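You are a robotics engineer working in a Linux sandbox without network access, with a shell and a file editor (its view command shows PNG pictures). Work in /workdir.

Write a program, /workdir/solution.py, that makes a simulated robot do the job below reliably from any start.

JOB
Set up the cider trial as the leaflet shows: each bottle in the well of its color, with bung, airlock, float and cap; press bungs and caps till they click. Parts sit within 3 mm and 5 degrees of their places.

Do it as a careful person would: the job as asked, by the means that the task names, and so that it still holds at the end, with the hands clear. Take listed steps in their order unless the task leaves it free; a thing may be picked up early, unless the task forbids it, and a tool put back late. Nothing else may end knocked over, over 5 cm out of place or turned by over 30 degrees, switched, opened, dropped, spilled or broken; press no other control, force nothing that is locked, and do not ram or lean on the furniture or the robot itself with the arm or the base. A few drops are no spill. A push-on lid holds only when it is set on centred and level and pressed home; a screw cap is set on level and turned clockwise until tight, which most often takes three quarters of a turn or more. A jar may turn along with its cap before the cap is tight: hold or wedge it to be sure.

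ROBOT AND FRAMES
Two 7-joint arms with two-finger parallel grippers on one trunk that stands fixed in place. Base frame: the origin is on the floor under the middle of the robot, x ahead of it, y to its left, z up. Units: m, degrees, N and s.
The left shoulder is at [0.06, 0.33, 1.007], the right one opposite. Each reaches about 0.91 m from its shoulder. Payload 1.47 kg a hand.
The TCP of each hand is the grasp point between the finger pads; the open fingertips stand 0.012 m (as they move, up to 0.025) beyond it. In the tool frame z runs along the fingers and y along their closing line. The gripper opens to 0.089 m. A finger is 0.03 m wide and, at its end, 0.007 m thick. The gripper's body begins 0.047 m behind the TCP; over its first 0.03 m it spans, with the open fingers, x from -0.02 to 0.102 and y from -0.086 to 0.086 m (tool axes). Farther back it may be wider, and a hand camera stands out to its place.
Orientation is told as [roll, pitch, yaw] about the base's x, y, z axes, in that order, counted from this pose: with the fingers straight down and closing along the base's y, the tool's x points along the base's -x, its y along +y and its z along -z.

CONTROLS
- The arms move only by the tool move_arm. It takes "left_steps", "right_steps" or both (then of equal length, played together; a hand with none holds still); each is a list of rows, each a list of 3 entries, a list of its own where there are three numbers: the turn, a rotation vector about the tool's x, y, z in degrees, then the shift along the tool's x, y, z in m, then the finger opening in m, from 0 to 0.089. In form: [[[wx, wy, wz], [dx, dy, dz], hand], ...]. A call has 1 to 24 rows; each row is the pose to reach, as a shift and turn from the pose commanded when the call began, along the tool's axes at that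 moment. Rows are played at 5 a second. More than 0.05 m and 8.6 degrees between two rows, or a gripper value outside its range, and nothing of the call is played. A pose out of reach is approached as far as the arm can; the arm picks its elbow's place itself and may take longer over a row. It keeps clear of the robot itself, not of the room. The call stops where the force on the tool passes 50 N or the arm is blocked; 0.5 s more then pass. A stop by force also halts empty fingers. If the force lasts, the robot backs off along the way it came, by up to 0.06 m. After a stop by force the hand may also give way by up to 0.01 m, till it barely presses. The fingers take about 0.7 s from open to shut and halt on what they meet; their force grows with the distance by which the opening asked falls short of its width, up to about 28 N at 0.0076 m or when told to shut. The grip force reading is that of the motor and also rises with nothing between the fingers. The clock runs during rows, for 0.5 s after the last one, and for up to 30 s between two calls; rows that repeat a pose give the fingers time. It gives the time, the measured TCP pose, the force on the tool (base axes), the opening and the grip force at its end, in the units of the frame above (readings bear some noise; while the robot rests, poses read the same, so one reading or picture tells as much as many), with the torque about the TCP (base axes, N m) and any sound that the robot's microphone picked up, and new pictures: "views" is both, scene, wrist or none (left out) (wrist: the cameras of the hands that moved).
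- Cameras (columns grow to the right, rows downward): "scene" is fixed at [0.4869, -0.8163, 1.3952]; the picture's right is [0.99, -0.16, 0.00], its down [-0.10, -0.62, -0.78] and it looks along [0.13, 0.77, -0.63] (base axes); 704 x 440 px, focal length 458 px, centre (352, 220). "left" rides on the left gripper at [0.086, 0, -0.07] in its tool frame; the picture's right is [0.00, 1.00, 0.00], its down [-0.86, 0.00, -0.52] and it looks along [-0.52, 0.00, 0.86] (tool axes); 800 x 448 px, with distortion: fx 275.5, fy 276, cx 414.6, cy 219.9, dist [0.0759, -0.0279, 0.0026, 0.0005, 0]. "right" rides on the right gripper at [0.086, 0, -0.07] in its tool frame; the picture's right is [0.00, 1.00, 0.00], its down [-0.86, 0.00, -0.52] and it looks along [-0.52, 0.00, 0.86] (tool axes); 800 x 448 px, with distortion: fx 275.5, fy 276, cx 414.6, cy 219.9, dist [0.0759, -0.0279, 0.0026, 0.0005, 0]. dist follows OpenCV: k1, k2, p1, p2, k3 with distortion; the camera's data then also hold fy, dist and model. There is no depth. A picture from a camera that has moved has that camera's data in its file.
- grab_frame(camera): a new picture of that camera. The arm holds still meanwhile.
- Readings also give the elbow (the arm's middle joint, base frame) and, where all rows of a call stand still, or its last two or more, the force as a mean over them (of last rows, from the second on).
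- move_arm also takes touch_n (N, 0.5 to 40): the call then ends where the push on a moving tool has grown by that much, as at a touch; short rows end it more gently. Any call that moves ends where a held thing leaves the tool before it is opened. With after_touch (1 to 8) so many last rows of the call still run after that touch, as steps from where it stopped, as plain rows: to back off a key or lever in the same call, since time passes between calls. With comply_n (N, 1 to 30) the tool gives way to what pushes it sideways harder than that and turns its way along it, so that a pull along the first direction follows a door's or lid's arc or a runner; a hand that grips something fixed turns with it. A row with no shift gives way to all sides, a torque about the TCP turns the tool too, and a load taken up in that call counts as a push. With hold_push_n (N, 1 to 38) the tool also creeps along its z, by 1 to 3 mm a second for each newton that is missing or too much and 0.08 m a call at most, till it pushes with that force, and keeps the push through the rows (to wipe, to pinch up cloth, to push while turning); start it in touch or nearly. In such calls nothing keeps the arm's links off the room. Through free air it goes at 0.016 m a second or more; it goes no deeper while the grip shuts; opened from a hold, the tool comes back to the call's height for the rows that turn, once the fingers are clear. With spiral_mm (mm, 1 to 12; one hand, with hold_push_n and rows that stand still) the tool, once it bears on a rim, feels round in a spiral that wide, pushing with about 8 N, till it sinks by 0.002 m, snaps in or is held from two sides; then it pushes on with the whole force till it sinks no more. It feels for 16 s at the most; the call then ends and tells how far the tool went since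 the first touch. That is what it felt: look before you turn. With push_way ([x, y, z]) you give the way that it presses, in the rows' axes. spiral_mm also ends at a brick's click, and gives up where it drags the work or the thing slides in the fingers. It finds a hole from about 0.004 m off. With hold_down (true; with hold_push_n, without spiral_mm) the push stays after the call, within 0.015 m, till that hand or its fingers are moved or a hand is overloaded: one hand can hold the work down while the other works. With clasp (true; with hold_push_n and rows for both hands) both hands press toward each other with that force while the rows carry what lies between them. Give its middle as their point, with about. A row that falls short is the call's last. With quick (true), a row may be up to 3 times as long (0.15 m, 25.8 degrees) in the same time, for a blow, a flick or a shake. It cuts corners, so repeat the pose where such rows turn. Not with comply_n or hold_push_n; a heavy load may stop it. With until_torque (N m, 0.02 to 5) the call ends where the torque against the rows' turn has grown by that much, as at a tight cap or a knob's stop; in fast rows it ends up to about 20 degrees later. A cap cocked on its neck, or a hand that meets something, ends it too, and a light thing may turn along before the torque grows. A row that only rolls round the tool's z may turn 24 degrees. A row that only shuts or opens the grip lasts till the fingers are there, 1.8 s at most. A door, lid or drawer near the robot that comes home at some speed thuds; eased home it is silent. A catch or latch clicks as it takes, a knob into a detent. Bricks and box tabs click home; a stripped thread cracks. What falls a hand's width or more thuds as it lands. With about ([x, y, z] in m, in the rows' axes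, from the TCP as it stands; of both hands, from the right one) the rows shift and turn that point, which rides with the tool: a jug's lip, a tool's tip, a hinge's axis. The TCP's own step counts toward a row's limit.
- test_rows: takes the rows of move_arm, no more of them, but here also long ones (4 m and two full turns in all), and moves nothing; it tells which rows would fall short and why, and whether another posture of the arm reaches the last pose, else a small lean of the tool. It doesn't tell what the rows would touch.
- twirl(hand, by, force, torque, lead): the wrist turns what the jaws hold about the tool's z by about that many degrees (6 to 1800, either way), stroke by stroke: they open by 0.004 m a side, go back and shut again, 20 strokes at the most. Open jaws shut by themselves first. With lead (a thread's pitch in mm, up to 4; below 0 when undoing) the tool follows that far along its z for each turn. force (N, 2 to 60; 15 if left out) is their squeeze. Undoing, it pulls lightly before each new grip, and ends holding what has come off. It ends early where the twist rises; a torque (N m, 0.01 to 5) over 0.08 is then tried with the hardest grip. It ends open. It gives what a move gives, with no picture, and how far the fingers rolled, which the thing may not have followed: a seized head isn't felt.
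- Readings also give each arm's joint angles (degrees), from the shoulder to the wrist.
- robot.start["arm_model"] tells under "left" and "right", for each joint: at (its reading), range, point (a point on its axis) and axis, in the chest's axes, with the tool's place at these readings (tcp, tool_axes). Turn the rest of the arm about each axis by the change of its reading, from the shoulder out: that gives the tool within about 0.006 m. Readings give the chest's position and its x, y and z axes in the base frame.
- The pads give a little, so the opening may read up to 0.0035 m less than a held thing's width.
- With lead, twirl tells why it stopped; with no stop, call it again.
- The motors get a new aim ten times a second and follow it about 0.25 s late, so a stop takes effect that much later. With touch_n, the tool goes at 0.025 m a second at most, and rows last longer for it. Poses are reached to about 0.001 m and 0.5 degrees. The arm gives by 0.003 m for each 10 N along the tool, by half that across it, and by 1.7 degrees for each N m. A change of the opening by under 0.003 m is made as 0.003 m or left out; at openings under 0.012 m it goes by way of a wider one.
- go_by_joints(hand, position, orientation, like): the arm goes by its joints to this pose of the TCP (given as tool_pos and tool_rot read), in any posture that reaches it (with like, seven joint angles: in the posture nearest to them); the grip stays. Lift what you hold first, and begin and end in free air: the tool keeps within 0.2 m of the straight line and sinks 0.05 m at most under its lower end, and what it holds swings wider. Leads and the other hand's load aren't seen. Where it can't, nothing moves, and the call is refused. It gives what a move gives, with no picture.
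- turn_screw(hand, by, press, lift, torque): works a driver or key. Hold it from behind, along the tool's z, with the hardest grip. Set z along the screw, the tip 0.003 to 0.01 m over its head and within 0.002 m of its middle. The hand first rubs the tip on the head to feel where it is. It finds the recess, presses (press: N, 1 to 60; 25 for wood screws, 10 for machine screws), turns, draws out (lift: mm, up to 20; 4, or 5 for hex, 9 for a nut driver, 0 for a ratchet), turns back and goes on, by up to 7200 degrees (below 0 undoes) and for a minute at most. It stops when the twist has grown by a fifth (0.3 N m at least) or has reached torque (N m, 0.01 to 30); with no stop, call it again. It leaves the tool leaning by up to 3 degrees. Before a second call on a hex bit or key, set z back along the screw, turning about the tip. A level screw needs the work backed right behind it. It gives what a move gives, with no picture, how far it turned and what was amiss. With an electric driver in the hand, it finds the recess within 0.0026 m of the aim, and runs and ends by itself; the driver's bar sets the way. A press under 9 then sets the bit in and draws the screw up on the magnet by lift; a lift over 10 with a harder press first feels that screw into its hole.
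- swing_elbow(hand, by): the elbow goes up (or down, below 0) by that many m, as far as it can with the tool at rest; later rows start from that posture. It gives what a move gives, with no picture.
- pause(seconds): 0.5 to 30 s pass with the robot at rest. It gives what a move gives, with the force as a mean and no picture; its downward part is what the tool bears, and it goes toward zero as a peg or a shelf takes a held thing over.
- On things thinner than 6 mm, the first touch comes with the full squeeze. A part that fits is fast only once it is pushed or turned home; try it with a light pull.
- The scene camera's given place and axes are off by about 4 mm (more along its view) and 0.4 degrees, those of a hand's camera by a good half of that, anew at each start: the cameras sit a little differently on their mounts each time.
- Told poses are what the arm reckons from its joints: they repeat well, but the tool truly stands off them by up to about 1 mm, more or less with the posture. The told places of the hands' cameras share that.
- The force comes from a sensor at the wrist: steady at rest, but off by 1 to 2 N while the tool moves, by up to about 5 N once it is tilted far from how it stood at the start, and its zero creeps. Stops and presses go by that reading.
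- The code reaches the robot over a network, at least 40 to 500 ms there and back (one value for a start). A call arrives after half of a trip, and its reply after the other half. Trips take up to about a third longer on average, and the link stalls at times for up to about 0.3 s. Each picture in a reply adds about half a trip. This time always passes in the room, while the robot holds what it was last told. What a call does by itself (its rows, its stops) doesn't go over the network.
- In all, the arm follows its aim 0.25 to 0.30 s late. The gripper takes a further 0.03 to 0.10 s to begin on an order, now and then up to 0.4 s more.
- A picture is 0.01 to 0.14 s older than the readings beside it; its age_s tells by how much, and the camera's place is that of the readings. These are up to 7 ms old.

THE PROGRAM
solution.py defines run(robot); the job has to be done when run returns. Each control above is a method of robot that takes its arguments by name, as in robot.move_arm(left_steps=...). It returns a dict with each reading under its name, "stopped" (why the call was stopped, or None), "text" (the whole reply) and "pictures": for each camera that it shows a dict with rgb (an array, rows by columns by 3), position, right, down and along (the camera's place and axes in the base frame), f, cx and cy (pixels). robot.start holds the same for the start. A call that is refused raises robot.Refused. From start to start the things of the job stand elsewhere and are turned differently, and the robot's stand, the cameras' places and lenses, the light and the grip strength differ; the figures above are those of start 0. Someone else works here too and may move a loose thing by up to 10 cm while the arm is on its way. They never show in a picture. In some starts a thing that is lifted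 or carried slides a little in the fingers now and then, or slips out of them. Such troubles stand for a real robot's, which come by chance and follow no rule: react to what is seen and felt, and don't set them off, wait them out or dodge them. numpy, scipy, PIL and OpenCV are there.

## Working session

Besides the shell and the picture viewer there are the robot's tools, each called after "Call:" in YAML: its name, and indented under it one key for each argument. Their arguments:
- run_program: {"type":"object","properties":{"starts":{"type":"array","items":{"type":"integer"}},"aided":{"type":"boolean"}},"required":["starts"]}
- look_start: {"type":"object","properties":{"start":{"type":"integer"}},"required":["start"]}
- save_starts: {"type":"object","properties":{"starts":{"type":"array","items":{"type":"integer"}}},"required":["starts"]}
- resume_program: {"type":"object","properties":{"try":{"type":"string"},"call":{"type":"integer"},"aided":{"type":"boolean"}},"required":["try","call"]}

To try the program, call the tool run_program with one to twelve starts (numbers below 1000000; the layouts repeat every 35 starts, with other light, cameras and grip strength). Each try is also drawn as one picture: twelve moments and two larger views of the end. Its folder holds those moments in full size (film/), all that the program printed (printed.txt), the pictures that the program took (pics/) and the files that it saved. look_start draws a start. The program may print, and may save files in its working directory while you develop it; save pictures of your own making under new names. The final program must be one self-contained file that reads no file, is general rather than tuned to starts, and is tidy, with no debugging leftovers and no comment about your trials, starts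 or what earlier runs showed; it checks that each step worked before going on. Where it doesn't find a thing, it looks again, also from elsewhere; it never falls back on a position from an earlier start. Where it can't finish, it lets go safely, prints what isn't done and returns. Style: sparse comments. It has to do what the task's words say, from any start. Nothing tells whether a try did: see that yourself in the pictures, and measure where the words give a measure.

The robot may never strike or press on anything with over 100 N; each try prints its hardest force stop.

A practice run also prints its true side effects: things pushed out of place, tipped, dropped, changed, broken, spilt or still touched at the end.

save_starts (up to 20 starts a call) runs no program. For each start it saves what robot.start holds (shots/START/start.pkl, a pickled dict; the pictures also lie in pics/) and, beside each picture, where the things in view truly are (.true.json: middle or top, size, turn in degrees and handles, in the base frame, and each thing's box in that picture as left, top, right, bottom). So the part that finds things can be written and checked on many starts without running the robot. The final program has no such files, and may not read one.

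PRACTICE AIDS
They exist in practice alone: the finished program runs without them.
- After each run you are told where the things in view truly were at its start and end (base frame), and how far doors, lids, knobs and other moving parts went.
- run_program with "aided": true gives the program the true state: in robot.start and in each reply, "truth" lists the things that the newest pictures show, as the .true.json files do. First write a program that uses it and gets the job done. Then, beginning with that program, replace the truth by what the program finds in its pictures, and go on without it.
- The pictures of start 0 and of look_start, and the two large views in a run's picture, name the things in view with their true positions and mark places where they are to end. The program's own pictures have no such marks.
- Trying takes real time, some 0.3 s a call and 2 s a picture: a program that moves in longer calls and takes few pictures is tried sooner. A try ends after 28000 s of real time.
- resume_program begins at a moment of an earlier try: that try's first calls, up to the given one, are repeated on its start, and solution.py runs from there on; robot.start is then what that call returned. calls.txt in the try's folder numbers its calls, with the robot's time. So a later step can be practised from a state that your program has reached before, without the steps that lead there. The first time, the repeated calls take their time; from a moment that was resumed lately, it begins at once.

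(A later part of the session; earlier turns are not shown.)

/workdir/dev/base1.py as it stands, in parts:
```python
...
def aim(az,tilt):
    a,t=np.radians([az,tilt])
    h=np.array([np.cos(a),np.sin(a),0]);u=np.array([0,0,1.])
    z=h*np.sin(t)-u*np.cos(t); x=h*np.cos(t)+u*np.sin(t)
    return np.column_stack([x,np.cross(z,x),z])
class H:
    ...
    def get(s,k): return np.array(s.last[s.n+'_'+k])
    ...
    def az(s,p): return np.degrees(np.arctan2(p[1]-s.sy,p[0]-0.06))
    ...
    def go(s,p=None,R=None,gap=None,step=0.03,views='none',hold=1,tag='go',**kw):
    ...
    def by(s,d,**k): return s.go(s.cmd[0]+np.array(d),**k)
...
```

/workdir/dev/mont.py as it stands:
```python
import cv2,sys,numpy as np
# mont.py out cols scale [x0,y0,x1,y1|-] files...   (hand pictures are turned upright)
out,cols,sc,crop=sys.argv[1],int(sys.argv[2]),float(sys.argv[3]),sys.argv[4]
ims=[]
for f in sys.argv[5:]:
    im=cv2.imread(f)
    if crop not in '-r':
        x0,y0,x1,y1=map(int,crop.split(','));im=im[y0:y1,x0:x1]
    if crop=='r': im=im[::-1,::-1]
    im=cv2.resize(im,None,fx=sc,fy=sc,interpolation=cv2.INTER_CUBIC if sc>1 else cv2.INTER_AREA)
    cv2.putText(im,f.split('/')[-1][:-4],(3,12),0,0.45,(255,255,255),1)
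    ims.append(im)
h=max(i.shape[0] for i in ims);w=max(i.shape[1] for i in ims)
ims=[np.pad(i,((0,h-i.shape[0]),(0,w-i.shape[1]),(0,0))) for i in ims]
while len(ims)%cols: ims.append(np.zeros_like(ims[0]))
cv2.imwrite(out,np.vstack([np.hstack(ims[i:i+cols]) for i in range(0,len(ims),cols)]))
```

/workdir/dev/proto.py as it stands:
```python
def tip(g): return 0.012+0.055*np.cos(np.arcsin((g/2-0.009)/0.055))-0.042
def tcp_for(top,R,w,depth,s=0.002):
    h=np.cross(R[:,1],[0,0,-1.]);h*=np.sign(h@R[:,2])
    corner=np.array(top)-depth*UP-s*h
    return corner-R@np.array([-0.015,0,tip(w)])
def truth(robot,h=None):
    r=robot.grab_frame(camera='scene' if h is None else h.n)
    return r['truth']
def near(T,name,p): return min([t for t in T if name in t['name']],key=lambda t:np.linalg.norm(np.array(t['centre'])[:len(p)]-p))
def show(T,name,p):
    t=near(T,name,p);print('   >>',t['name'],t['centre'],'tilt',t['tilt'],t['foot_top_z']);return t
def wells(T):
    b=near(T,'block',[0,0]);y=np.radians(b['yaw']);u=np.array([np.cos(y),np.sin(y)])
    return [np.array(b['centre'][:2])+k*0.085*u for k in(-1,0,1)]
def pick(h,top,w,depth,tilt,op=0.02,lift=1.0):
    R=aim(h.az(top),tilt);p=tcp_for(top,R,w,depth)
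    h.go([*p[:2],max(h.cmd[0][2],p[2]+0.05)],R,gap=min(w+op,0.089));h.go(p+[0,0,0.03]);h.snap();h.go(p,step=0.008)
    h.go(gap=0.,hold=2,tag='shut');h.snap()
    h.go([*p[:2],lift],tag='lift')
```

```bash
cd /workdir; head -62 runs/007_start3/printed.txt | cut -c1-200; python3 dev/mont.py pics/t.png 3 1.3 220,120,620,448 $(ls runs/007_start3/pics/*left.png | grep -v 000_)
```

```text
r J [ 0.6001 -0.3995  1.0495] e [ 0.1  0.5 -0.5] [-0.   0.1  0.3] F [-0.2 -0.5  0.2] T [0.08 0.   0.02] g 0.0887 0.1 t 4.0
l J [0.6195 0.3304 1.0193] e [-0.5  0.4 -0.7] [ 0.2 -0.   0.1] F [ 0.  -0.2 -0.3] T [ 0.01 -0.04  0.02] g 0.0887 0.1 t 7.7
l go [0.5904 0.3395 1.0194] e [-0.4 -0.5 -0.6] [ 0.2 -0.1  0.1] F [ 0.4 -0.3 -0.5] T [0.03 0.01 0.02] g 0.0541 0.0 t 8.9
l go [0.591  0.34   0.9197] e [0.2 0.  0.1] [ 0.2 -0.1  0.1] F [ 0.2 -0.4 -0.1] T [0.03 0.01 0.03] g 0.0541 0.0 t 10.6
l go [0.5907 0.3405 0.8897] e [-0.1  0.5  0.1] [ 0.2 -0.1  0.1] F [ 0.1 -0.1 -0.1] T [0.01 0.   0.  ] g 0.0541 0.1 t 12.6
l shut [0.5909 0.3408 0.8899] e [0.1 0.8 0.3] [0.1 0.  0.1] F [0.5 0.1 0.1] T [ 0.15 -0.06  0.  ] g 0.0337 27.9 t 14.3
l lift [0.5904 0.34   1.0004] e [-0.4  0.   0.4] [-0.2  0.2  0.1] F [ 0.3 -0.2 -4.1] T [0.03 0.03 0.  ] g 0.0337 27.7 t 16.1
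   >> green label bottle [0.592, 0.34, 0.926] tilt 0 [0.858, 0.994]
l go [ 0.7408 -0.0365  1.0011] e [-0.1 -0.1  1.1] [-0.1  0.  -0.1] F [ 0.4 -0.3 -4.3] T [0.03 0.04 0.  ] g 0.0337 27.7 t 20.8
l go [ 0.7407 -0.036   0.922 ] e [-0.2  0.4  0.4] [-0.   0.1 -0.1] F [ 0.3 -0.2 -4.8] T [ 0.    0.01 -0.02] g 0.0337 28.3 t 22.2
   >> green label bottle [0.742, -0.037, 0.848] tilt 0 [0.78, 0.916]
l go [ 0.7409 -0.0358  0.9189] e [-0.   0.6  0.3] [-0.1  0.  -0.1] F [ 0.2 -0.2 -4.6] T [0.01 0.01 0.  ] g 0.0337 28.4 t 24.1
l go [ 0.7415 -0.0362  0.9159] e [0.6 0.2 0.3] [-0.1  0.  -0.1] F [ 0.3  0.  -4.3] T [ 0.    0.02 -0.01] g 0.0337 28.0 t 25.6
l go [ 0.7414 -0.0361  0.913 ] e [0.5 0.3 0.4] [-0.1  0.  -0.1] F [ 0.6 -0.4 -4.4] T [ 0.05  0.05 -0.01] g 0.0337 27.9 t 27.1
l go [ 0.7418 -0.0364  0.91  ] e [0.9 0.  0.4] [-0.1  0.  -0.1] F [ 0.3 -0.3 -4.4] T [0.03 0.03 0.  ] g 0.0337 27.9 t 28.5
l go [ 0.7415 -0.036   0.9073] e [0.6 0.4 0.7] [-0.1  0.  -0.1] F [ 0.2 -0.2 -4.3] T [0.02 0.   0.  ] g 0.0337 28.3 t 30.0
l go [ 0.7413 -0.0358  0.9046] e [0.4 0.6 1. ] [-0.1  0.  -0.1] F [ 0.3 -0.1 -4.1] T [ 0.01  0.03 -0.02] g 0.0337 28.0 t 31.4
l go [ 0.7411 -0.0372  0.9014] e [ 0.2 -0.8  0.8] [-0.1  0.  -0.1] F [ 0.2  0.  -4.3] T [-0.02  0.02 -0.01] g 0.0337 28.1 t 32.9
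l go [ 0.7407 -0.0364  0.8976] e [-0.2  0.  -0. ] [-0.1  0.  -0.1] F [ 0.1 -0.4 -4.5] T [ 0.04 -0.02  0.03] g 0.0337 27.9 t 34.4
l go [ 0.7416 -0.0364  0.8952] e [0.7 0.  0.6] [-0.1  0.  -0.1] F [ 0.3 -0.5 -4.3] T [0.07 0.02 0.02] g 0.0337 27.6 t 35.8
l go [ 0.7412 -0.0361  0.8919] e [0.3 0.3 0.3] [-0.1  0.  -0.1] F [ 0.2  0.  -4.2] T [-0.02  0.02 -0.01] g 0.0337 27.7 t 37.3
l go [ 0.7413 -0.0365  0.8909] e [ 0.4 -0.1  2.3] [-0. -0. -0.] F [-0.1 -0.5 -1.9] T [0.07 0.04 0.02] g 0.0337 27.7 t 38.8
l go [ 0.7409 -0.0368  0.8908] e [-0.  -0.4  5.2] [ 0.1 -0.2 -0. ] F [-0.5 -0.1  2.6] T [0.14 0.03 0.02] g 0.0337 28.1 t 40.2
   >> green label bottle [0.742, -0.037, 0.817] tilt 0 [0.749, 0.884]
l go [ 0.7408 -0.0369  0.8907] e [-0.1 -0.5  5.1] [ 0.1 -0.2 -0.1] F [ 0.1 -0.5 -0.2] T [ 0.05 -0.02  0.02] g 0.0551 0.0 t 42.5
l go [ 0.7409 -0.0369  0.9356] e [-0.  -0.5 -0. ] [ 0.1 -0.2 -0.1] F [-0.1 -0.2  0. ] T [ 0.03 -0.03  0.01] g 0.0551 0.1 t 44.6
   >> green label bottle [0.742, -0.037, 0.816] tilt 0 [0.749, 0.884]
l go [ 0.7411 -0.0367  0.9796] e [ 0.2 -0.3 -0.4] [ 0.2 -0.2 -0.1] F [ 0.1 -0.1 -0.1] T [ 0.01 -0.01  0.  ] g 0.0551 0.1 t 46.1
l go [0.603  0.2465 0.9794] e [ 0.1  0.3 -0.6] [0.1 0.1 0.1] F [ 0.4 -0.1 -0.2] T [ 0.    0.02 -0.01] g 0.0551 0.1 t 49.1
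l go [0.6028 0.2459 0.8227] e [-0.1 -0.3 -0.8] [0.1 0.1 0.1] F [ 0.3 -0.3  0.1] T [0.04 0.03 0.01] g 0.0551 0.1 t 51.2
l go [0.6031 0.2458 0.7933] e [ 0.2 -0.4 -0.2] [0.1 0.1 0.1] F [ 0.1 -0.2 -0.4] T [ 0.02 -0.03  0.01] g 0.0551 0.1 t 53.1
l shut [0.6032 0.2459 0.7936] e [ 0.3 -0.3  0.1] [0.1 0.1 0.1] F [ 0.4 -0.2  0.1] T [0.03 0.04 0.02] g 0.0292 24.3 t 54.8
l lift [0.6029 0.2463 0.98  ] e [0.  0.1 0. ] [0.1 0.1 0.1] F [ 0.2 -0.3 -0.3] T [0.03 0.   0.01] g 0.0292 24.9 t 57.2
l go [ 0.7412 -0.0368  0.9795] e [ 0.2 -0.3 -0.5] [-0.2 -0.1  0.1] F [ 0.2 -0.2 -0.6] T [ 0.   -0.01  0.  ] g 0.0292 24.5 t 60.4
l go [ 0.7407 -0.0365  0.933 ] e [-0.3 -0.  -0.5] [-0.1 -0.   0.1] F [ 0.2 -0.2 -0.2] T [ 0.03  0.02 -0.01] g 0.0347 27.8 t 62.3
   >> rubber bung [0.742, -0.037, 0.902] tilt 0 [0.888, 0.916]
l go [ 0.741  -0.0366  0.9311] e [ 0.  -0.1 -0.4] [-0.1 -0.   0.1] F [ 0.2 -0.1 -0.3] T [ 0.    0.   -0.01] g 0.0354 27.9 t 63.9
   >> rubber bung [0.742, -0.037, 0.9] tilt 0 [0.886, 0.914]
l go [ 0.7411 -0.0365  0.9291] e [ 0.1 -0.  -0.4] [-0.1 -0.   0.1] F [ 0.1 -0.1 -0.4] T [ 0.   -0.01 -0.01] g 0.0354 27.9 t 65.5
   >> rubber bung [0.742, -0.037, 0.898] tilt 0 [0.884, 0.912]
l go [ 0.7413 -0.0363  0.9269] e [ 0.3  0.2 -0.6] [-0.1 -0.   0.1] F [ 0.  -0.1 -0.2] T [ 0.01 -0.01 -0.01] g 0.0354 27.6 t 67.0
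   >> rubber bung [0.742, -0.037, 0.896] tilt 0 [0.882, 0.91]
l go [ 0.7413 -0.0367  0.9255] e [ 0.3 -0.2 -0. ] [-0.1 -0.   0.1] F [-0.3 -0.2 -0.2] T [-0.02 -0.01  0.  ] g 0.0354 28.1 t 68.5
   >> rubber bung [0.742, -0.037, 0.894] tilt 0 [0.88, 0.908]
l go [ 0.7413 -0.0366  0.9247] e [ 0.3 -0.1  1.2] [-0.2 -0.1  0.1] F [-0.2 -0.1  2.7] T [0.02 0.04 0.01] g 0.0354 28.3 t 69.9
   >> rubber bung [0.742, -0.037, 0.894] tilt 0 [0.879, 0.908]
l go [ 0.7413 -0.0366  0.9244] e [ 0.3 -0.1  2.9] [-0.2 -0.1  0.1] F [-0.9  0.3  3.7] T [0.02 0.02 0.01] g 0.0354 28.3 t 71.4
   >> rubber bung [0.742, -0.037, 0.893] tilt 0 [0.879, 0.907]
l go [ 0.7413 -0.0368  0.9238] e [ 0.3 -0.3  4.3] [-0.2 -0.2  0.1] F [-1.5  0.6  5.5] T [0.05 0.05 0.02] g 0.0354 27.6 t 72.8
   >> rubber bung [0.742, -0.037, 0.893] tilt 1 [0.879, 0.907]
l go [ 0.7415 -0.0369  0.9236] e [ 0.5 -0.4  6.1] [-0.3 -0.3  0.1] F [-1.8  1.   6.5] T [0.01 0.04 0.  ] g 0.0354 28.4 t 74.3
   >> rubber bung [0.743, -0.037, 0.893] tilt 1 [0.878, 0.907]
l go [ 0.7414 -0.0368  0.9231] e [ 0.4 -0.3  7.6] [-0.3 -0.4  0.1] F [-1.7  0.9  8.4] T [0.05 0.09 0.  ] g 0.0354 27.5 t 75.8
   >> rubber bung [0.743, -0.037, 0.892] tilt 1 [0.878, 0.906]
l go [ 0.7416 -0.0369  0.9228] e [ 0.6 -0.4  9.3] [-0.4 -0.5  0.1] F [-2.2  0.9  9.4] T [0.06 0.06 0.02] g 0.0354 28.2 t 77.2
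   >> rubber bung [0.743, -0.037, 0.892] tilt 1 [0.877, 0.906]
l go [ 0.741  -0.0366  0.9186] e [ 0.  -0.1  7.1] [-0.3 -0.4  0.1] F [-1.6  1.   7.4] T [ 0.    0.04 -0.02] g 0.0354 27.8 t 78.7
   >> rubber bung [0.742, -0.037, 0.887] tilt 1 [0.873, 0.902]
l go [ 0.7413 -0.0368  0.9187] e [ 0.3 -0.3  9.2] [-0.3 -0.4  0.1] F [-2.5  1.3  9.7] T [ 0.09  0.16 -0.01] g 0.0354 28.0 t 80.2
   >> rubber bung [0.743, -0.037, 0.888] tilt 1 [0.873, 0.902]
l go [ 0.7415 -0.0369  0.9186] e [ 0.5 -0.4 11.1] [-0.4 -0.5  0.1] F [-3.3  1.6 11.2] T [0.07 0.14 0.03] g 0.0354 27.2 t 81.6
   >> rubber bung [0.743, -0.037, 0.887] tilt 1 [0.873, 0.902]
```

View /workdir/pics/t.png

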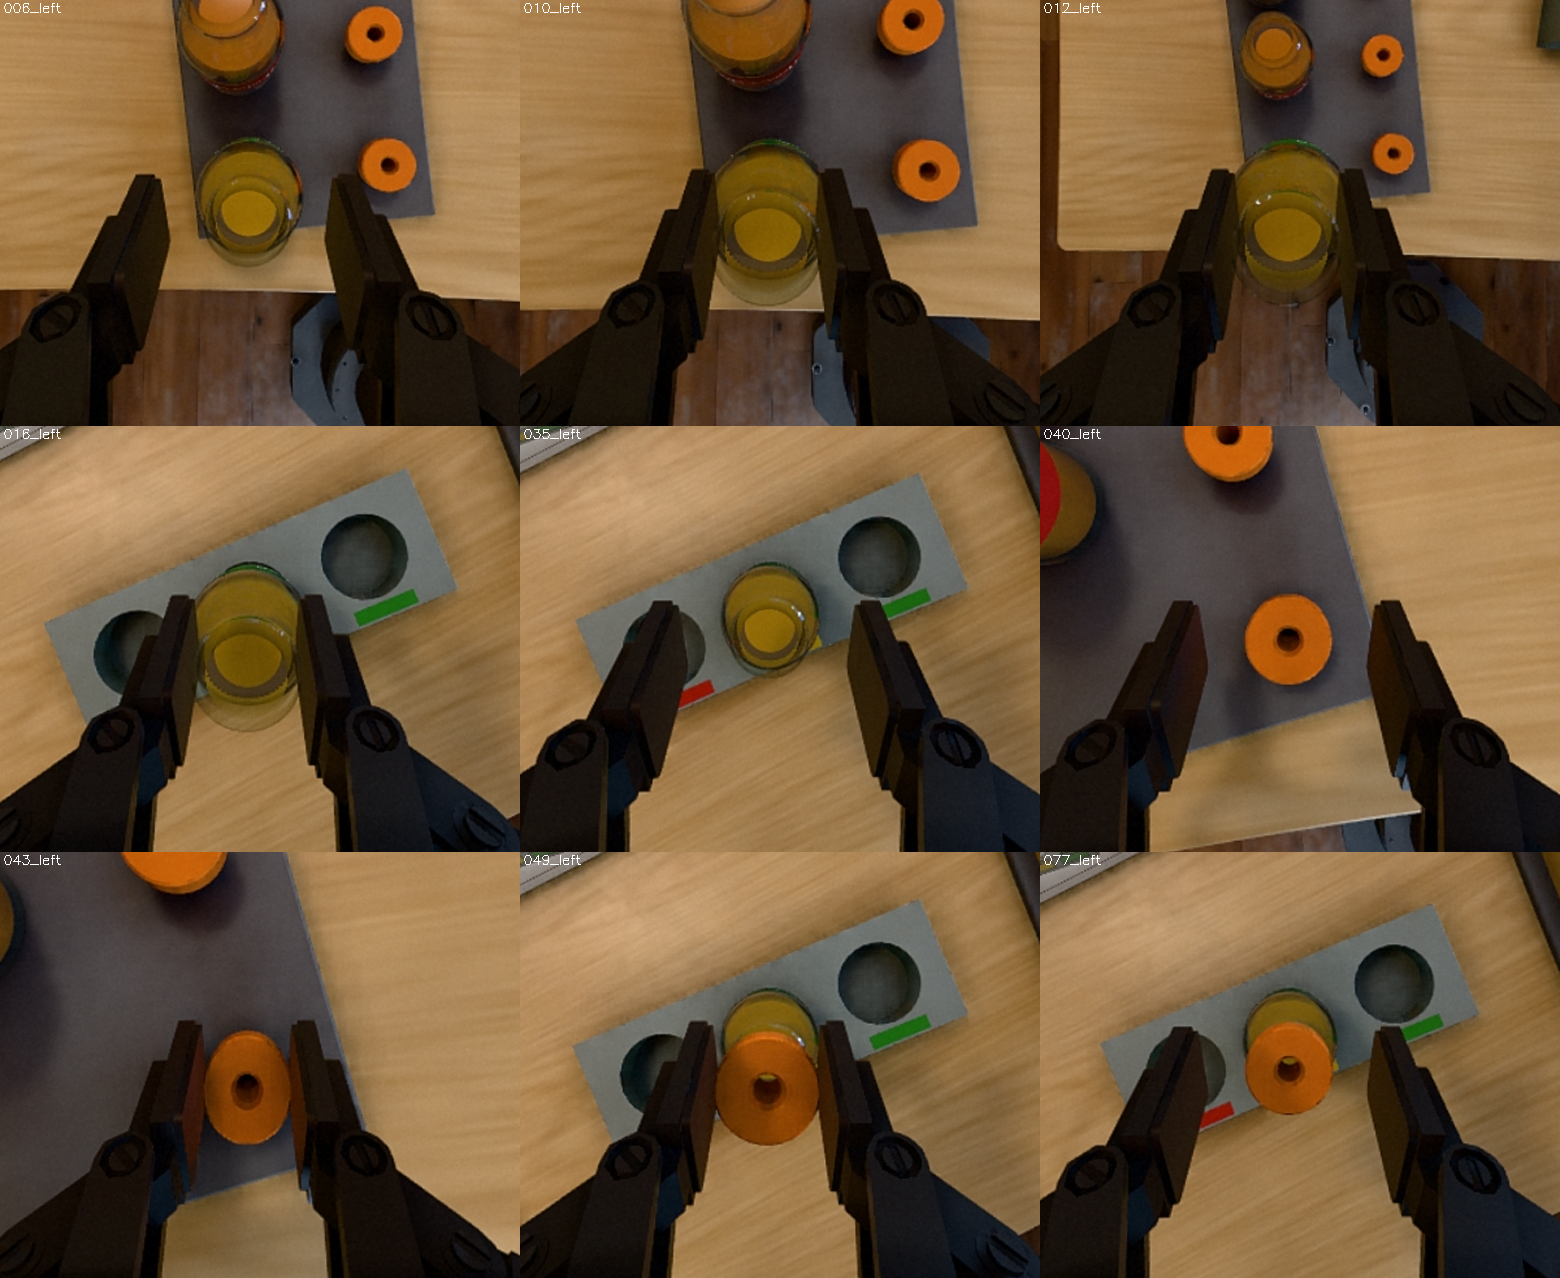

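```bash
cd /workdir/dev; tail -8 ../runs/007_start3/calls.txt; cat >> proto.py <<'E'
def push(h,name,where,fmax,step=0.003,n=20,f0=np.zeros(3)):
    for i in range(n):
        F=h.get('contact_force')-f0
        d=np.array([F[0]*0.0002,F[1]*0.0003,-step])
        h.by(d,step=0.0015,tag='push');show(h.last['truth'],name,where)
        if h.get('contact_force')[2]-f0[2]>fmax or 'click' in h.last['text']: break
E
cat base1.py proto.py - > ../solution.py <<'E'
def run(robot):
    L,Rr=H(robot,'left'),H(robot,'right')
    T=truth(robot,L);mouth=np.array([0.742,-0.037,0.884])
    push(L,'bung',mouth,40)
    print([k for k in L.last if not k.startswith(('left_','right_'))])
    L.by([0,0,0.02]);L.go(gap=0.055,hold=2);L.by([0,0,0.07]);T=truth(robot,L);b=show(T,'bung',mouth);show(T,'green label',mouth)
    L.go([0.6,0.3,1.05],aim(0,30))
    top=np.array([*b['centre'][:2],b['foot_top_z'][1]]);tilt=35
    T=truth(robot,Rr)
    a=near([t for t in T if t['name']=='airlock'],'airlock',[0,0])['centre']
    pick(Rr,[*a[:2],0.829],0.033,0.03,tilt,lift=1.03)
    R=aim(Rr.az(top),tilt);p=tcp_for(top+[0,0,0.079],R,0.033,0.03)
    Rr.go([*p[:2],1.03],R);Rr.go(p+[0,0,0.004]);show(truth(robot,Rr),'airlock',top)
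    push(Rr,'airlock',top,8,f0=Rr.get('contact_force'))
E
```

```text
55 86.0 s move_arm
56 87.5 s move_arm
57 88.9 s move_arm
58 90.4 s move_arm
59 91.9 s move_arm
60 94.2 s move_arm
61 95.4 s move_arm
62 95.6 s grab_frame
```

Call:
resume_program:
  try: "007_start3"
  call: 59
  aided: true

```text
start 3: the program ran to its end; ended at 163 s after 49 calls; force stops 0; side effects: trial lock0 is still touched; picture: runs/008_start3/film.png
truly, at the start (base frame, m): soapstone block middle [0.742, -0.037, 0.757], turned -95.0 degrees; red label bottle middle [0.681, 0.352, 0.815], turned -83.0 degrees; airlock middle [0.596, -0.28, 0.789], turned -96.0 degrees; airlock float middle [0.589, -0.345, 0.769], turned -96.0 degrees; yellow label bottle middle [0.77, 0.364, 0.815], turned -83.0 degrees; airlock middle [0.686, -0.29, 0.789], turned -96.0 degrees; airlock float middle [0.678, -0.355, 0.769], turned -96.0 degrees; green label bottle middle [0.592, 0.34, 0.815], turned -83.0 degrees; airlock middle [0.775, -0.3, 0.789], turned -96.0 degrees; airlock float middle [0.768, -0.365, 0.769], turned -96.0 degrees; rubber bung middle [0.604, 0.246, 0.762], turned -83.0 degrees; dust cap middle [0.582, -0.41, 0.754], turned -96.0 degrees; rubber bung middle [0.694, 0.258, 0.762], turned -83.0 degrees; dust cap middle [0.671, -0.42, 0.754], turned -96.0 degrees; rubber bung middle [0.783, 0.27, 0.762], turned -83.0 degrees; dust cap middle [0.76, -0.43, 0.754], turned -96.0 degrees
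truly, at the end (base frame, m): soapstone block middle [0.742, -0.037, 0.757], turned -95.0 degrees; red label bottle middle [0.681, 0.352, 0.815], turned -83.0 degrees; airlock middle [0.743, -0.037, 0.912], turned -79.0 degrees; airlock float middle [0.589, -0.345, 0.769], turned -96.0 degrees; yellow label bottle middle [0.77, 0.364, 0.815], turned -83.0 degrees; airlock middle [0.686, -0.29, 0.789], turned -96.0 degrees; airlock float middle [0.678, -0.355, 0.769], turned -96.0 degrees; green label bottle middle [0.742, -0.037, 0.816], turned -111.0 degrees; airlock middle [0.775, -0.3, 0.789], turned -96.0 degrees; airlock float middle [0.768, -0.365, 0.769], turned -96.0 degrees; rubber bung middle [0.742, -0.037, 0.882], turned -104.0 degrees; dust cap middle [0.582, -0.41, 0.754], turned -96.0 degrees; rubber bung middle [0.694, 0.258, 0.762], turned -83.0 degrees; dust cap middle [0.671, -0.42, 0.754], turned -96.0 degrees; rubber bung middle [0.783, 0.27, 0.762], turned -83.0 degrees; dust cap middle [0.76, -0.43, 0.754], turned -96.0 degrees
ock [0.743, -0.037, 0.94] tilt 0 [0.9, 0.979]
r push [ 0.7394 -0.0383  0.9748] e [ 0.9  0.2 -0.9] [-0.1 -0.  -0.3] F [-0.4 -0.3 -0.1] T [ 0.04 -0.03  0.  ] g 0.032 28.2 t 146.4 stops so far: 2
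   >> airlock [0.743, -0.037, 0.937] tilt 0 [0.897, 0.977]
r push [ 0.7396 -0.0383  0.972 ] e [ 1.1  0.2 -0.7] [-0.1 -0.  -0.3] F [-0.2 -0.4 -0.1] T [ 0.04 -0.02  0.01] g 0.032 28.0 t 147.9 stops so far: 2
   >> airlock [0.743, -0.037, 0.934] tilt 0 [0.894, 0.974]
r push [ 0.7393 -0.0384  0.9688] e [ 0.8  0.1 -0.9] [-0.1 -0.  -0.3] F [-0.9 -0.6  0.8] T [0.01 0.04 0.  ] g 0.032 27.8 t 149.4 stops so far: 2
   >> airlock [0.743, -0.037, 0.931] tilt 0 [0.891, 0.971]
r push [ 0.739  -0.0381  0.9656] e [ 0.6  0.5 -1.1] [-0.1 -0.  -0.3] F [-0.5 -0.4  0.1] T [ 0.03 -0.02  0.  ] g 0.032 27.8 t 150.9 stops so far: 2
   >> airlock [0.743, -0.037, 0.928] tilt 0 [0.888, 0.967]
r push [ 0.7391 -0.0383  0.9634] e [ 0.7  0.3 -0.3] [-0.1 -0.  -0.3] F [-0.6 -0.4  0.1] T [0.03 0.   0.  ] g 0.032 27.6 t 152.3 stops so far: 2
   >> airlock [0.743, -0.037, 0.925] tilt 0 [0.886, 0.965]
r push [ 0.7388 -0.0383  0.9596] e [ 0.5  0.4 -1.1] [-0.1 -0.  -0.3] F [-0.2 -0.2  0. ] T [0.02 0.   0.  ] g 0.032 27.9 t 153.8 stops so far: 2
   >> airlock [0.743, -0.037, 0.922] tilt 0 [0.882, 0.962]
r push [ 0.739  -0.0384  0.9567] e [ 0.7  0.2 -1. ] [-0.1 -0.  -0.3] F [-0.5 -0.1  0. ] T [ 0.   -0.03 -0.02] g 0.032 27.5 t 155.2 stops so far: 2
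   >> airlock [0.743, -0.037, 0.919] tilt 0 [0.879, 0.958]
r push [ 0.7388 -0.0382  0.9534] e [ 0.5  0.4 -1.3] [-0.1 -0.  -0.3] F [-0.3 -0.2  0. ] T [ 0.02 -0.02  0.  ] g 0.032 27.9 t 156.7 stops so far: 2
   >> airlock [0.743, -0.037, 0.916] tilt 0 [0.876, 0.955]
r push [ 0.7389 -0.0385  0.9506] e [ 0.6  0.  -1.1] [-0.1 -0.  -0.3] F [-0.3 -0.3  0.2] T [ 0.02 -0.01  0.  ] g 0.032 28.1 t 158.2 stops so far: 2
   >> airlock [0.743, -0.037, 0.913] tilt 0 [0.873, 0.952]
r push [ 0.7393 -0.0383  0.9497] e [1.  0.2 1. ] [ 0.  -0.  -0.2] F [-2.  -0.1  2.7] T [ 0.03  0.08 -0.01] g 0.032 27.6 t 159.7 stops so far: 2
   >> airlock [0.743, -0.037, 0.912] tilt 0 [0.872, 0.951]
r push [ 0.739  -0.0383  0.9496] e [1.  0.2 3.9] [ 0.1 -0.1 -0.3] F [-2.4 -0.9  5.8] T [ 0.02  0.17 -0.02] g 0.032 28.0 t 161.2 stops so far: 2
   >> airlock [0.743, -0.037, 0.912] tilt 0 [0.872, 0.951]
r push [ 0.7388 -0.0385  0.9495] e [1.3 0.2 6.8] [ 0.2 -0.2 -0.3] F [-2.2 -0.4  8.6] T [ 0.03  0.2  -0.02] g 0.032 27.9 t 162.6 stops so far: 2
   >> airlock [0.743, -0.037, 0.912] tilt 1 [0.872, 0.951]
```

```bash
cd /workdir; head -32 runs/008_start3/printed.txt | cut -c1-260
```

```text
l push [ 0.7421 -0.0379  0.9176] e [ 0.8 -0.4  2.7] [-0.2 -0.4 -0.1] F [-4.1  1.9 24. ] T [0.02 0.12 0.  ] g 0.0354 27.3 t 93.5
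   >> rubber bung [0.744, -0.039, 0.886] tilt 2 [0.872, 0.901]
l push [ 0.7409 -0.0373  0.9113] e [ 0.4 -0.4 -0.6] [-0.2 -0.4 -0.1] F [-3.3  1.4 21.8] T [-0.05  0.09  0.01] g 0.0354 27.8 t 95.0 heard: snap
   >> rubber bung [0.742, -0.038, 0.882] tilt 0 [0.868, 0.896]
l push [ 0.741  -0.0372  0.9113] e [ 1.2 -0.7  2.4] [-0.2 -0.4 -0.1] F [-3.6  1.4 24.1] T [0.04 0.1  0.01] g 0.0354 27.9 t 96.5
   >> rubber bung [0.742, -0.038, 0.882] tilt 0 [0.868, 0.896]
l push [ 0.7408 -0.0372  0.9112] e [ 1.7 -1.1  5.3] [-0.3 -0.6 -0.1] F [-2.7  0.9 26.3] T [0.06 0.11 0.01] g 0.0354 27.2 t 97.9
   >> rubber bung [0.742, -0.038, 0.882] tilt 0 [0.868, 0.896]
l push [ 0.7407 -0.0372  0.9112] e [ 2.2 -1.4  8.3] [-0.5 -0.9 -0.1] F [-1.9  0.4 28.5] T [0.05 0.07 0.02] g 0.0354 27.5 t 99.4
   >> rubber bung [0.742, -0.038, 0.882] tilt 0 [0.868, 0.896]
l push [ 0.7411 -0.0373  0.9112] e [ 2.9 -1.6 11.3] [-0.5 -0.9  0. ] F [-1.   0.2  2.1] T [0.06 0.11 0.  ] g 0.0354 27.9 t 101.4 stops so far: 1 stopped in row 4 (left hand): the arm was blocked; the commanded pose is now the measured one
   >> rubber bung [0.743, -0.038, 0.882] tilt 0 [0.868, 0.896]
l push [ 0.7408 -0.0372  0.9112] e [-0.1  0.   3. ] [-0.  -0.1  0. ] F [-1.5  0.4  3.7] T [0.06 0.07 0.02] g 0.0354 28.3 t 102.8 stops so far: 1
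   >> rubber bung [0.742, -0.038, 0.882] tilt 0 [0.868, 0.896]
l push [ 0.7408 -0.0372  0.9111] e [ 0.2 -0.1  5.9] [-0.1 -0.2  0. ] F [-2.2  1.2  7.5] T [ 0.09  0.21 -0.01] g 0.0354 27.7 t 104.3 stops so far: 1
   >> rubber bung [0.742, -0.038, 0.882] tilt 0 [0.868, 0.896]
l push [ 0.7407 -0.0372  0.9111] e [ 0.5 -0.4  8.9] [-0.2 -0.4 -0. ] F [-2.1  1.3  9.6] T [ 0.08  0.18 -0.01] g 0.0354 28.2 t 105.8 stops so far: 1
   >> rubber bung [0.742, -0.038, 0.882] tilt 0 [0.868, 0.896]
l push [ 0.7408 -0.0371  0.9111] e [ 1.1 -0.7 11.9] [-0.3 -0.5  0. ] F [-3.   0.7 11.5] T [0.12 0.19 0.02] g 0.0354 28.3 t 107.2 stops so far: 1
   >> rubber bung [0.743, -0.038, 0.882] tilt 0 [0.868, 0.896]
l push [ 0.7407 -0.0371  0.9111] e [ 1.6 -0.9 14.9] [-0.4 -0.8  0. ] F [-2.  1. 14.] T [0.11 0.17 0.01] g 0.0354 27.6 t 108.7 stops so far: 1
   >> rubber bung [0.743, -0.038, 0.882] tilt 0 [0.868, 0.896]
l push [ 0.7407 -0.0371  0.911 ] e [ 2.  -1.2 17.8] [-0.5 -1.  -0. ] F [-4.1  1.3 17.7] T [0.11 0.15 0.03] g 0.0354 27.7 t 110.2 stops so far: 1
   >> rubber bung [0.743, -0.038, 0.882] tilt 0 [0.868, 0.896]
l push [ 0.7406 -0.0371  0.911 ] e [ 2.7 -1.6 20.8] [-0.7 -1.2  0. ] F [-3.2  0.9 18.8] T [0.08 0.1  0.02] g 0.0354 28.5 t 111.6 stops so far: 1
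   >> rubber bung [0.743, -0.038, 0.882] tilt 0 [0.868, 0.896]
l push [ 0.7404 -0.037   0.9109] e [ 3.1 -1.8 23.7] [-0.8 -1.5  0. ] F [-2.7  0.7 21.2] T [0.08 0.1  0.02] g 0.0354 27.9 t 113.1 stops so far: 1
   >> rubber bung [0.743, -0.038, 0.882] tilt 0 [0.868, 0.896]
l push [ 0.7404 -0.0371  0.9109] e [ 3.7 -2.1 26.7] [-0.9 -1.8 -0. ] F [-4.3  2.6 24.9] T [0.06 0.1  0.01] g 0.0354 28.1 t 114.5 stops so far: 1
   >> rubber bung [0.743, -0.038, 0.882] tilt 0 [0.868, 0.896]
l push [ 0.7403 -0.0369  0.9111] e [ 4.4 -2.7 29.9] [-1.  -1.9  0. ] F [-2.9  1.1 26.5] T [0.04 0.08 0.01] g 0.0354 28.5 t 116.0 stops so far: 1
   >> rubber bung [0.743, -0.038, 0.882] tilt 0 [0.868, 0.896]
```

```bash
cd /workdir/dev; tail -3 ../runs/008_start3/calls.txt; cat base1.py proto.py - > ../solution.py <<'E'
def run(robot):
    L,Rr=H(robot,'left'),H(robot,'right');tilt=35
    top=np.array([0.742,-0.037,0.951])
    Rr.by([0,0,0.007]);Rr.go(gap=0.055,hold=2);Rr.by([0,0,0.06]);T=truth(robot,Rr);a=show(T,'airlock',top)
    top=np.array([*a['centre'][:2],a['foot_top_z'][1]])
    Rr.go([*Rr.cmd[0][:2],1.03])
    pick(Rr,[0.589,-0.345,0.79],0.0255,0.014,tilt,lift=1.03)
    R=aim(Rr.az(top),tilt);p=tcp_for(top+[0,0,0.042],R,0.0255,0.014)
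    Rr.go([*p[:2],1.03],R);Rr.go(p+[0,0,0.004]);show(truth(robot,Rr),'float',top)
    push(Rr,'float',top,3,n=7,step=0.004,f0=Rr.get('contact_force'))
    Rr.go(gap=0.055,hold=2);Rr.by([0,0,0.04]);T=truth(robot,Rr);show(T,'float',top)
    Rr.go([*Rr.cmd[0][:2],1.03])
    pick(Rr,[0.582,-0.41,0.76],0.039,0.010,tilt,lift=1.03)
    p=tcp_for(top+[0,0,0.012],R,0.039,0.010)
    Rr.go([*p[:2],1.03],R);Rr.go(p+[0,0,0.004]);show(truth(robot,Rr),'cap',top)
    push(Rr,'cap',top,6,n=7,step=0.002,f0=Rr.get('contact_force'))
    for f in (10,15,20,30,38):
        Rr.go(hold=12,hold_push_n=f,push_way=(Rr.cmd[1].T@-UP).tolist(),tag='hp');show(Rr.last['truth'],'cap',top)
    print(Rr.last)
    Rr.go(gap=0.06,hold=2);Rr.by([0,0,0.04]);T=truth(robot,Rr);show(T,'cap',top)
E
```

```text
106 159.7 s move_arm
107 161.2 s move_arm
108 162.6 s move_arm
```

Call:
resume_program:
  try: "008_start3"
  call: 108
  aided: true

```text
start 3: the program ran to its end; ended at 243 s after 49 calls; force stops 0; side effects: none; picture: runs/009_start3/film.png
truly, at the start (base frame, m): soapstone block middle [0.742, -0.037, 0.757], turned -95.0 degrees; red label bottle middle [0.681, 0.352, 0.815], turned -83.0 degrees; airlock middle [0.596, -0.28, 0.789], turned -96.0 degrees; airlock float middle [0.589, -0.345, 0.769], turned -96.0 degrees; yellow label bottle middle [0.77, 0.364, 0.815], turned -83.0 degrees; airlock middle [0.686, -0.29, 0.789], turned -96.0 degrees; airlock float middle [0.678, -0.355, 0.769], turned -96.0 degrees; green label bottle middle [0.592, 0.34, 0.815], turned -83.0 degrees; airlock middle [0.775, -0.3, 0.789], turned -96.0 degrees; airlock float middle [0.768, -0.365, 0.769], turned -96.0 degrees; rubber bung middle [0.604, 0.246, 0.762], turned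 -83.0 degrees; dust cap middle [0.582, -0.41, 0.754], turned -96.0 degrees; rubber bung middle [0.694, 0.258, 0.762], turned -83.0 degrees; dust cap middle [0.671, -0.42, 0.754], turned -96.0 degrees; rubber bung middle [0.783, 0.27, 0.762], turned -83.0 degrees; dust cap middle [0.76, -0.43, 0.754], turned -96.0 degrees
truly, at the end (base frame, m): soapstone block middle [0.742, -0.037, 0.757], turned -95.0 degrees; red label bottle middle [0.681, 0.352, 0.815], turned -83.0 degrees; airlock middle [0.743, -0.037, 0.912], turned -79.0 degrees; airlock float middle [0.743, -0.037, 0.92], turned -72.0 degrees; yellow label bottle middle [0.77, 0.364, 0.815], turned -83.0 degrees; airlock middle [0.686, -0.291, 0.789], turned -96.0 degrees; airlock float middle [0.679, -0.355, 0.769], turned -96.0 degrees; green label bottle middle [0.742, -0.037, 0.816], turned -111.0 degrees; airlock middle [0.775, -0.3, 0.789], turned -96.0 degrees; airlock float middle [0.768, -0.365, 0.769], turned -96.0 degrees; rubber bung middle [0.742, -0.037, 0.882], turned -104.0 degrees; dust cap middle [0.743, -0.037, 0.949], turned -54.0 degrees; rubber bung middle [0.694, 0.258, 0.762], turned -83.0 degrees; dust cap middle [0.672, -0.421, 0.754], turned -96.0 degrees; rubber bung middle [0.783, 0.27, 0.762], turned -83.0 degrees; dust cap middle [0.761, -0.431, 0.754], turned -96.0 degrees
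re': [0.681, 0.352, 0.815], 'size': [0.058, 0.058, 0.135], 'yaw': -83.0, 'tilt': 0, 'foot_top_z': [0.748, 0.883]}, {'name': 'airlock', 'centre': [0.744, -0.037, 0.912], 'size': [0.033, 0.033, 0.079], 'yaw': -79.0, 'tilt': 0, 'foot_top_z': [0.872, 0.951]}, {'name': 'airlock float', 'centre': [0.744, -0.037, 0.92], 'size': [0.026, 0.025, 0.042], 'yaw': -71.0, 'tilt': 0, 'foot_top_z': [0.899, 0.941]}, {'name': 'yellow label bottle', 'centre': [0.77, 0.364, 0.815], 'size': [0.058, 0.058, 0.135], 'yaw': -83.0, 'tilt': 0, 'foot_top_z': [0.748, 0.883]}, {'name': 'airlock', 'centre': [0.686, -0.291, 0.789], 'size': [0.033, 0.033, 0.079], 'yaw': -96.0, 'tilt': 0, 'foot_top_z': [0.75, 0.829]}, {'name': 'airlock float', 'centre': [0.679, -0.355, 0.769], 'size': [0.026, 0.025, 0.042], 'yaw': -96.0, 'tilt': 0, 'foot_top_z': [0.748, 0.79]}, {'name': 'green label bottle', 'centre': [0.743, -0.037, 0.817], 'size': [0.058, 0.058, 0.135], 'yaw': -111.0, 'tilt': 0, 'foot_top_z': [0.749, 0.884]}, {'name': 'airlock', 'centre': [0.775, -0.3, 0.789], 'size': [0.033, 0.033, 0.079], 'yaw': -96.0, 'tilt': 0, 'foot_top_z': [0.75, 0.829]}, {'name': 'airlock float', 'centre': [0.768, -0.365, 0.769], 'size': [0.026, 0.025, 0.042], 'yaw': -96.0, 'tilt': 0, 'foot_top_z': [0.748, 0.79]}, {'name': 'rubber bung', 'centre': [0.743, -0.037, 0.882], 'size': [0.036, 0.036, 0.028], 'yaw': -104.0, 'tilt': 0, 'foot_top_z': [0.868, 0.896]}, {'name': 'dust cap', 'centre': [0.744, -0.037, 0.949], 'size': [0.039, 0.039, 0.012], 'yaw': -53.0, 'tilt': 0, 'foot_top_z': [0.943, 0.955]}, {'name': 'rubber bung', 'centre': [0.694, 0.258, 0.762], 'size': [0.036, 0.036, 0.028], 'yaw': -83.0, 'tilt': 0, 'foot_top_z': [0.748, 0.776]}, {'name': 'dust cap', 'centre': [0.672, -0.421, 0.754], 'size': [0.039, 0.039, 0.012], 'yaw':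 -96.0, 'tilt': 0, 'foot_top_z': [0.748, 0.76]}, {'name': 'rubber bung', 'centre': [0.783, 0.27, 0.762], 'size': [0.036, 0.036, 0.028], 'yaw': -83.0, 'tilt': 0, 'foot_top_z': [0.748, 0.776]}, {'name': 'dust cap', 'centre': [0.761, -0.431, 0.754], 'size': [0.039, 0.039, 0.012], 'yaw': -96.0, 'tilt': 0, 'foot_top_z': [0.748, 0.76]}], 'pictures': {}}
r go [ 0.7431 -0.0367  0.9227] e [ 0.4  0.1 -1.4] [ 0.  -0.1 -0. ] F [-0.3 -0.3  0. ] T [ 0.04 -0.03  0.  ] g 0.0595 0.2 t 241.1 stops so far: 3
r go [ 0.7435 -0.037   0.9632] e [ 0.8 -0.2 -0.9] [ 0.  -0.1 -0. ] F [-0.2 -0.3 -0.2] T [ 0.05 -0.03  0.  ] g 0.0595 0.1 t 242.4 stops so far: 3
   >> dust cap [0.743, -0.037, 0.949] tilt 0 [0.943, 0.955]
```

```bash
cd /workdir; D=$(ls -d runs/*/ | tail -1); cut -c1-330 $D/printed.txt | grep -v "^r go" | sed 's/ T \[[^]]*\]//; s/stops so far: 2//'; python3 dev/mont.py pics/t.png 4 1.3 270,140,570,448 $(ls $D/pics/*right.png runs/008_start3/pics/*right.png | grep -v 000_ | tail -12)
```

```text
   >> airlock [0.743, -0.038, 0.912] tilt 1 [0.872, 0.951]
r shut [ 0.5847 -0.346   0.799 ] e [-0.3 -1.1 -6. ] [-0.2  0.2  0.2] F [-0.3 -0.3  0.2] g 0.0258 27.9 t 176.7 
r lift [ 0.5856 -0.3452  1.0245] e [ 0.6 -0.3 -5.5] [-0.2  0.2  0.2] F [-0.2 -0.5 -0.1] g 0.0258 27.5 t 179.3 
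   >> airlock float [0.743, -0.038, 0.973] tilt 0 [0.952, 0.995]
r push [ 0.739  -0.0391  1.    ] e [-0.3  0.5 -8. ] [-0.2  0.2  0.3] F [-0.2 -0.2  0. ] g 0.0258 27.9 t 185.3 
   >> airlock float [0.743, -0.038, 0.97] tilt 0 [0.949, 0.991]
r push [ 0.739  -0.0389  0.9956] e [-0.4  0.6 -8.4] [-0.2  0.2  0.3] F [-0.3  0.   0.1] g 0.0258 27.8 t 186.8 
   >> airlock float [0.743, -0.038, 0.965] tilt 0 [0.944, 0.987]
r push [ 0.7391 -0.0389  0.9919] e [-0.3  0.5 -8.1] [-0.2  0.2  0.3] F [-0.4 -0.3  0.1] g 0.0258 27.9 t 188.2 
   >> airlock float [0.743, -0.038, 0.962] tilt 0 [0.941, 0.983]
r push [ 0.7392 -0.0389  0.9879] e [-0.2  0.5 -8.1] [-0.2  0.2  0.3] F [-0.4 -0.3  0.1] g 0.0258 28.2 t 189.7 
   >> airlock float [0.743, -0.038, 0.958] tilt 0 [0.937, 0.979]
r push [ 0.739  -0.039   0.9839] e [-0.4  0.4 -8.1] [-0.2  0.2  0.3] F [-0.3 -0.3  0. ] g 0.0258 27.5 t 191.2 
   >> airlock float [0.743, -0.038, 0.954] tilt 0 [0.933, 0.975]
r push [ 0.7392 -0.0389  0.9808] e [-0.2  0.5 -7.2] [-0.1  0.2  0.4] F [-0.4 -0.4  1.4] g 0.0258 28.7 t 192.6 
   >> airlock float [0.743, -0.038, 0.951] tilt 0 [0.93, 0.972]
r push [ 0.739  -0.0391  0.9805] e [-0.4  0.4 -3.5] [ 0.1 -0.1  0.3] F [-0.4  0.1  4.4] g 0.0258 28.0 t 194.1 
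   >> airlock float [0.743, -0.038, 0.95] tilt 0 [0.929, 0.971]
   >> airlock float [0.743, -0.037, 0.92] tilt 1 [0.899, 0.941]
r shut [ 0.5795 -0.41    0.7769] e [ 0.9 -0.5 -1.4] [-0.2  0.   0.5] F [-2.7  0.6  7.7] g 0.0388 28.0 t 208.4 
r lift [ 0.5797 -0.4097  1.0244] e [ 1.1 -0.2 -5.6] [-0.5  0.3  0.4] F [-0.1 -0.4  0. ] g 0.0388 28.1 t 211.3 
   >> dust cap [0.743, -0.038, 0.954] tilt 0 [0.948, 0.96]
r push [ 0.7398 -0.0388  0.9756] e [-0.   0.6 -7.7] [-0.2  0.3  0.4] F [-0.4 -0.3  0. ] g 0.0388 27.7 t 217.8 
   >> dust cap [0.743, -0.038, 0.952] tilt 0 [0.946, 0.959]
r push [ 0.7392 -0.0392  0.9738] e [-0.6  0.2 -7.5] [-0.2  0.4  0.5] F [-0.1  0.   0.7] g 0.0388 28.2 t 219.1 
   >> dust cap [0.743, -0.039, 0.951] tilt 0 [0.945, 0.957]
r push [ 0.7395 -0.0388  0.9734] e [-0.3  0.5 -5.9] [-0.1  0.2  0.5] F [-0.2  0.1  2.8] g 0.0388 27.5 t 220.3 
   >> dust cap [0.743, -0.038, 0.95] tilt 0 [0.944, 0.957]
r push [ 0.7398 -0.0387  0.9733] e [-0.   0.5 -4. ] [-0.   0.1  0.4] F [-0.5 -0.4  4.8] g 0.0388 27.5 t 221.6 
   >> dust cap [0.743, -0.038, 0.95] tilt 0 [0.944, 0.956]
r push [ 0.7398 -0.0386  0.9732] e [-0.   0.6 -2.1] [ 0.  -0.   0.4] F [-0.9 -0.4  6.4] g 0.0388 27.9 t 222.8 
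   >> dust cap [0.743, -0.038, 0.95] tilt 0 [0.944, 0.956]
r hp [ 0.7398 -0.0385  0.9731] e [-0.   0.7 -2.2] [ 0.2 -0.2  0.4] F [-0.7 -0.3 10. ] g 0.0388 27.9 t 226.1 
   >> dust cap [0.743, -0.038, 0.95] tilt 0 [0.944, 0.956]
r hp [ 0.7403 -0.0379  0.973 ] e [ 0.5  0.6 -0.1] [ 0.1 -0.4  0. ] F [-2.3 -0.9 15. ] g 0.0388 27.7 t 229.3 
   >> dust cap [0.744, -0.037, 0.95] tilt 0 [0.944, 0.956]
r hp [ 0.7407 -0.0377  0.9729] e [ 0.4  0.2 -0.1] [ 0.2 -0.5  0. ] F [-3.2 -1.  20.2] g 0.0388 27.6 t 232.6 
   >> dust cap [0.744, -0.037, 0.95] tilt 0 [0.944, 0.956]
r hp [ 0.7417 -0.0373  0.9482] e [  1.    0.4 -24.7] [ 0.1 -0.4 -0.1] F [-1.3  0.3 22.4] g 0.0384 25.8 t 235.9 heard: snap 
   >> dust cap [0.743, -0.037, 0.949] tilt 0 [0.943, 0.955]
r hp [ 0.7427 -0.0368  0.9241] e [  1.    0.5 -24.1] [ 0.6 -0.7 -0. ] F [-2.2 -0.9  2.9] g 0.0377 22.5 t 239.6 stops so far: 3 stopped in row 13 (right hand): the arm was blocked; the commanded pose is now the measured one
   >> dust cap [0.744, -0.037, 0.949] tilt 0 [0.943, 0.955]
{'stopped': 'stopped in row 13 (right hand): the arm was blocked; the commanded pose is now the measured one', 'text': "time_s: 239.6\nleft_tool_pos: [0.6006, 0.3, 1.049]\nleft_tool_rot: [0.1, 30.0, 179.9]\nleft_contact_force: [0.2, -0.2, -0.5]\nleft_mean force: [0.12, -0.1, -0.43]\nleft_torque: [0.03, -0.04, 0.01]\nleft_finger_
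   >> dust cap [0.743, -0.037, 0.949] tilt 0 [0.943, 0.955]
```

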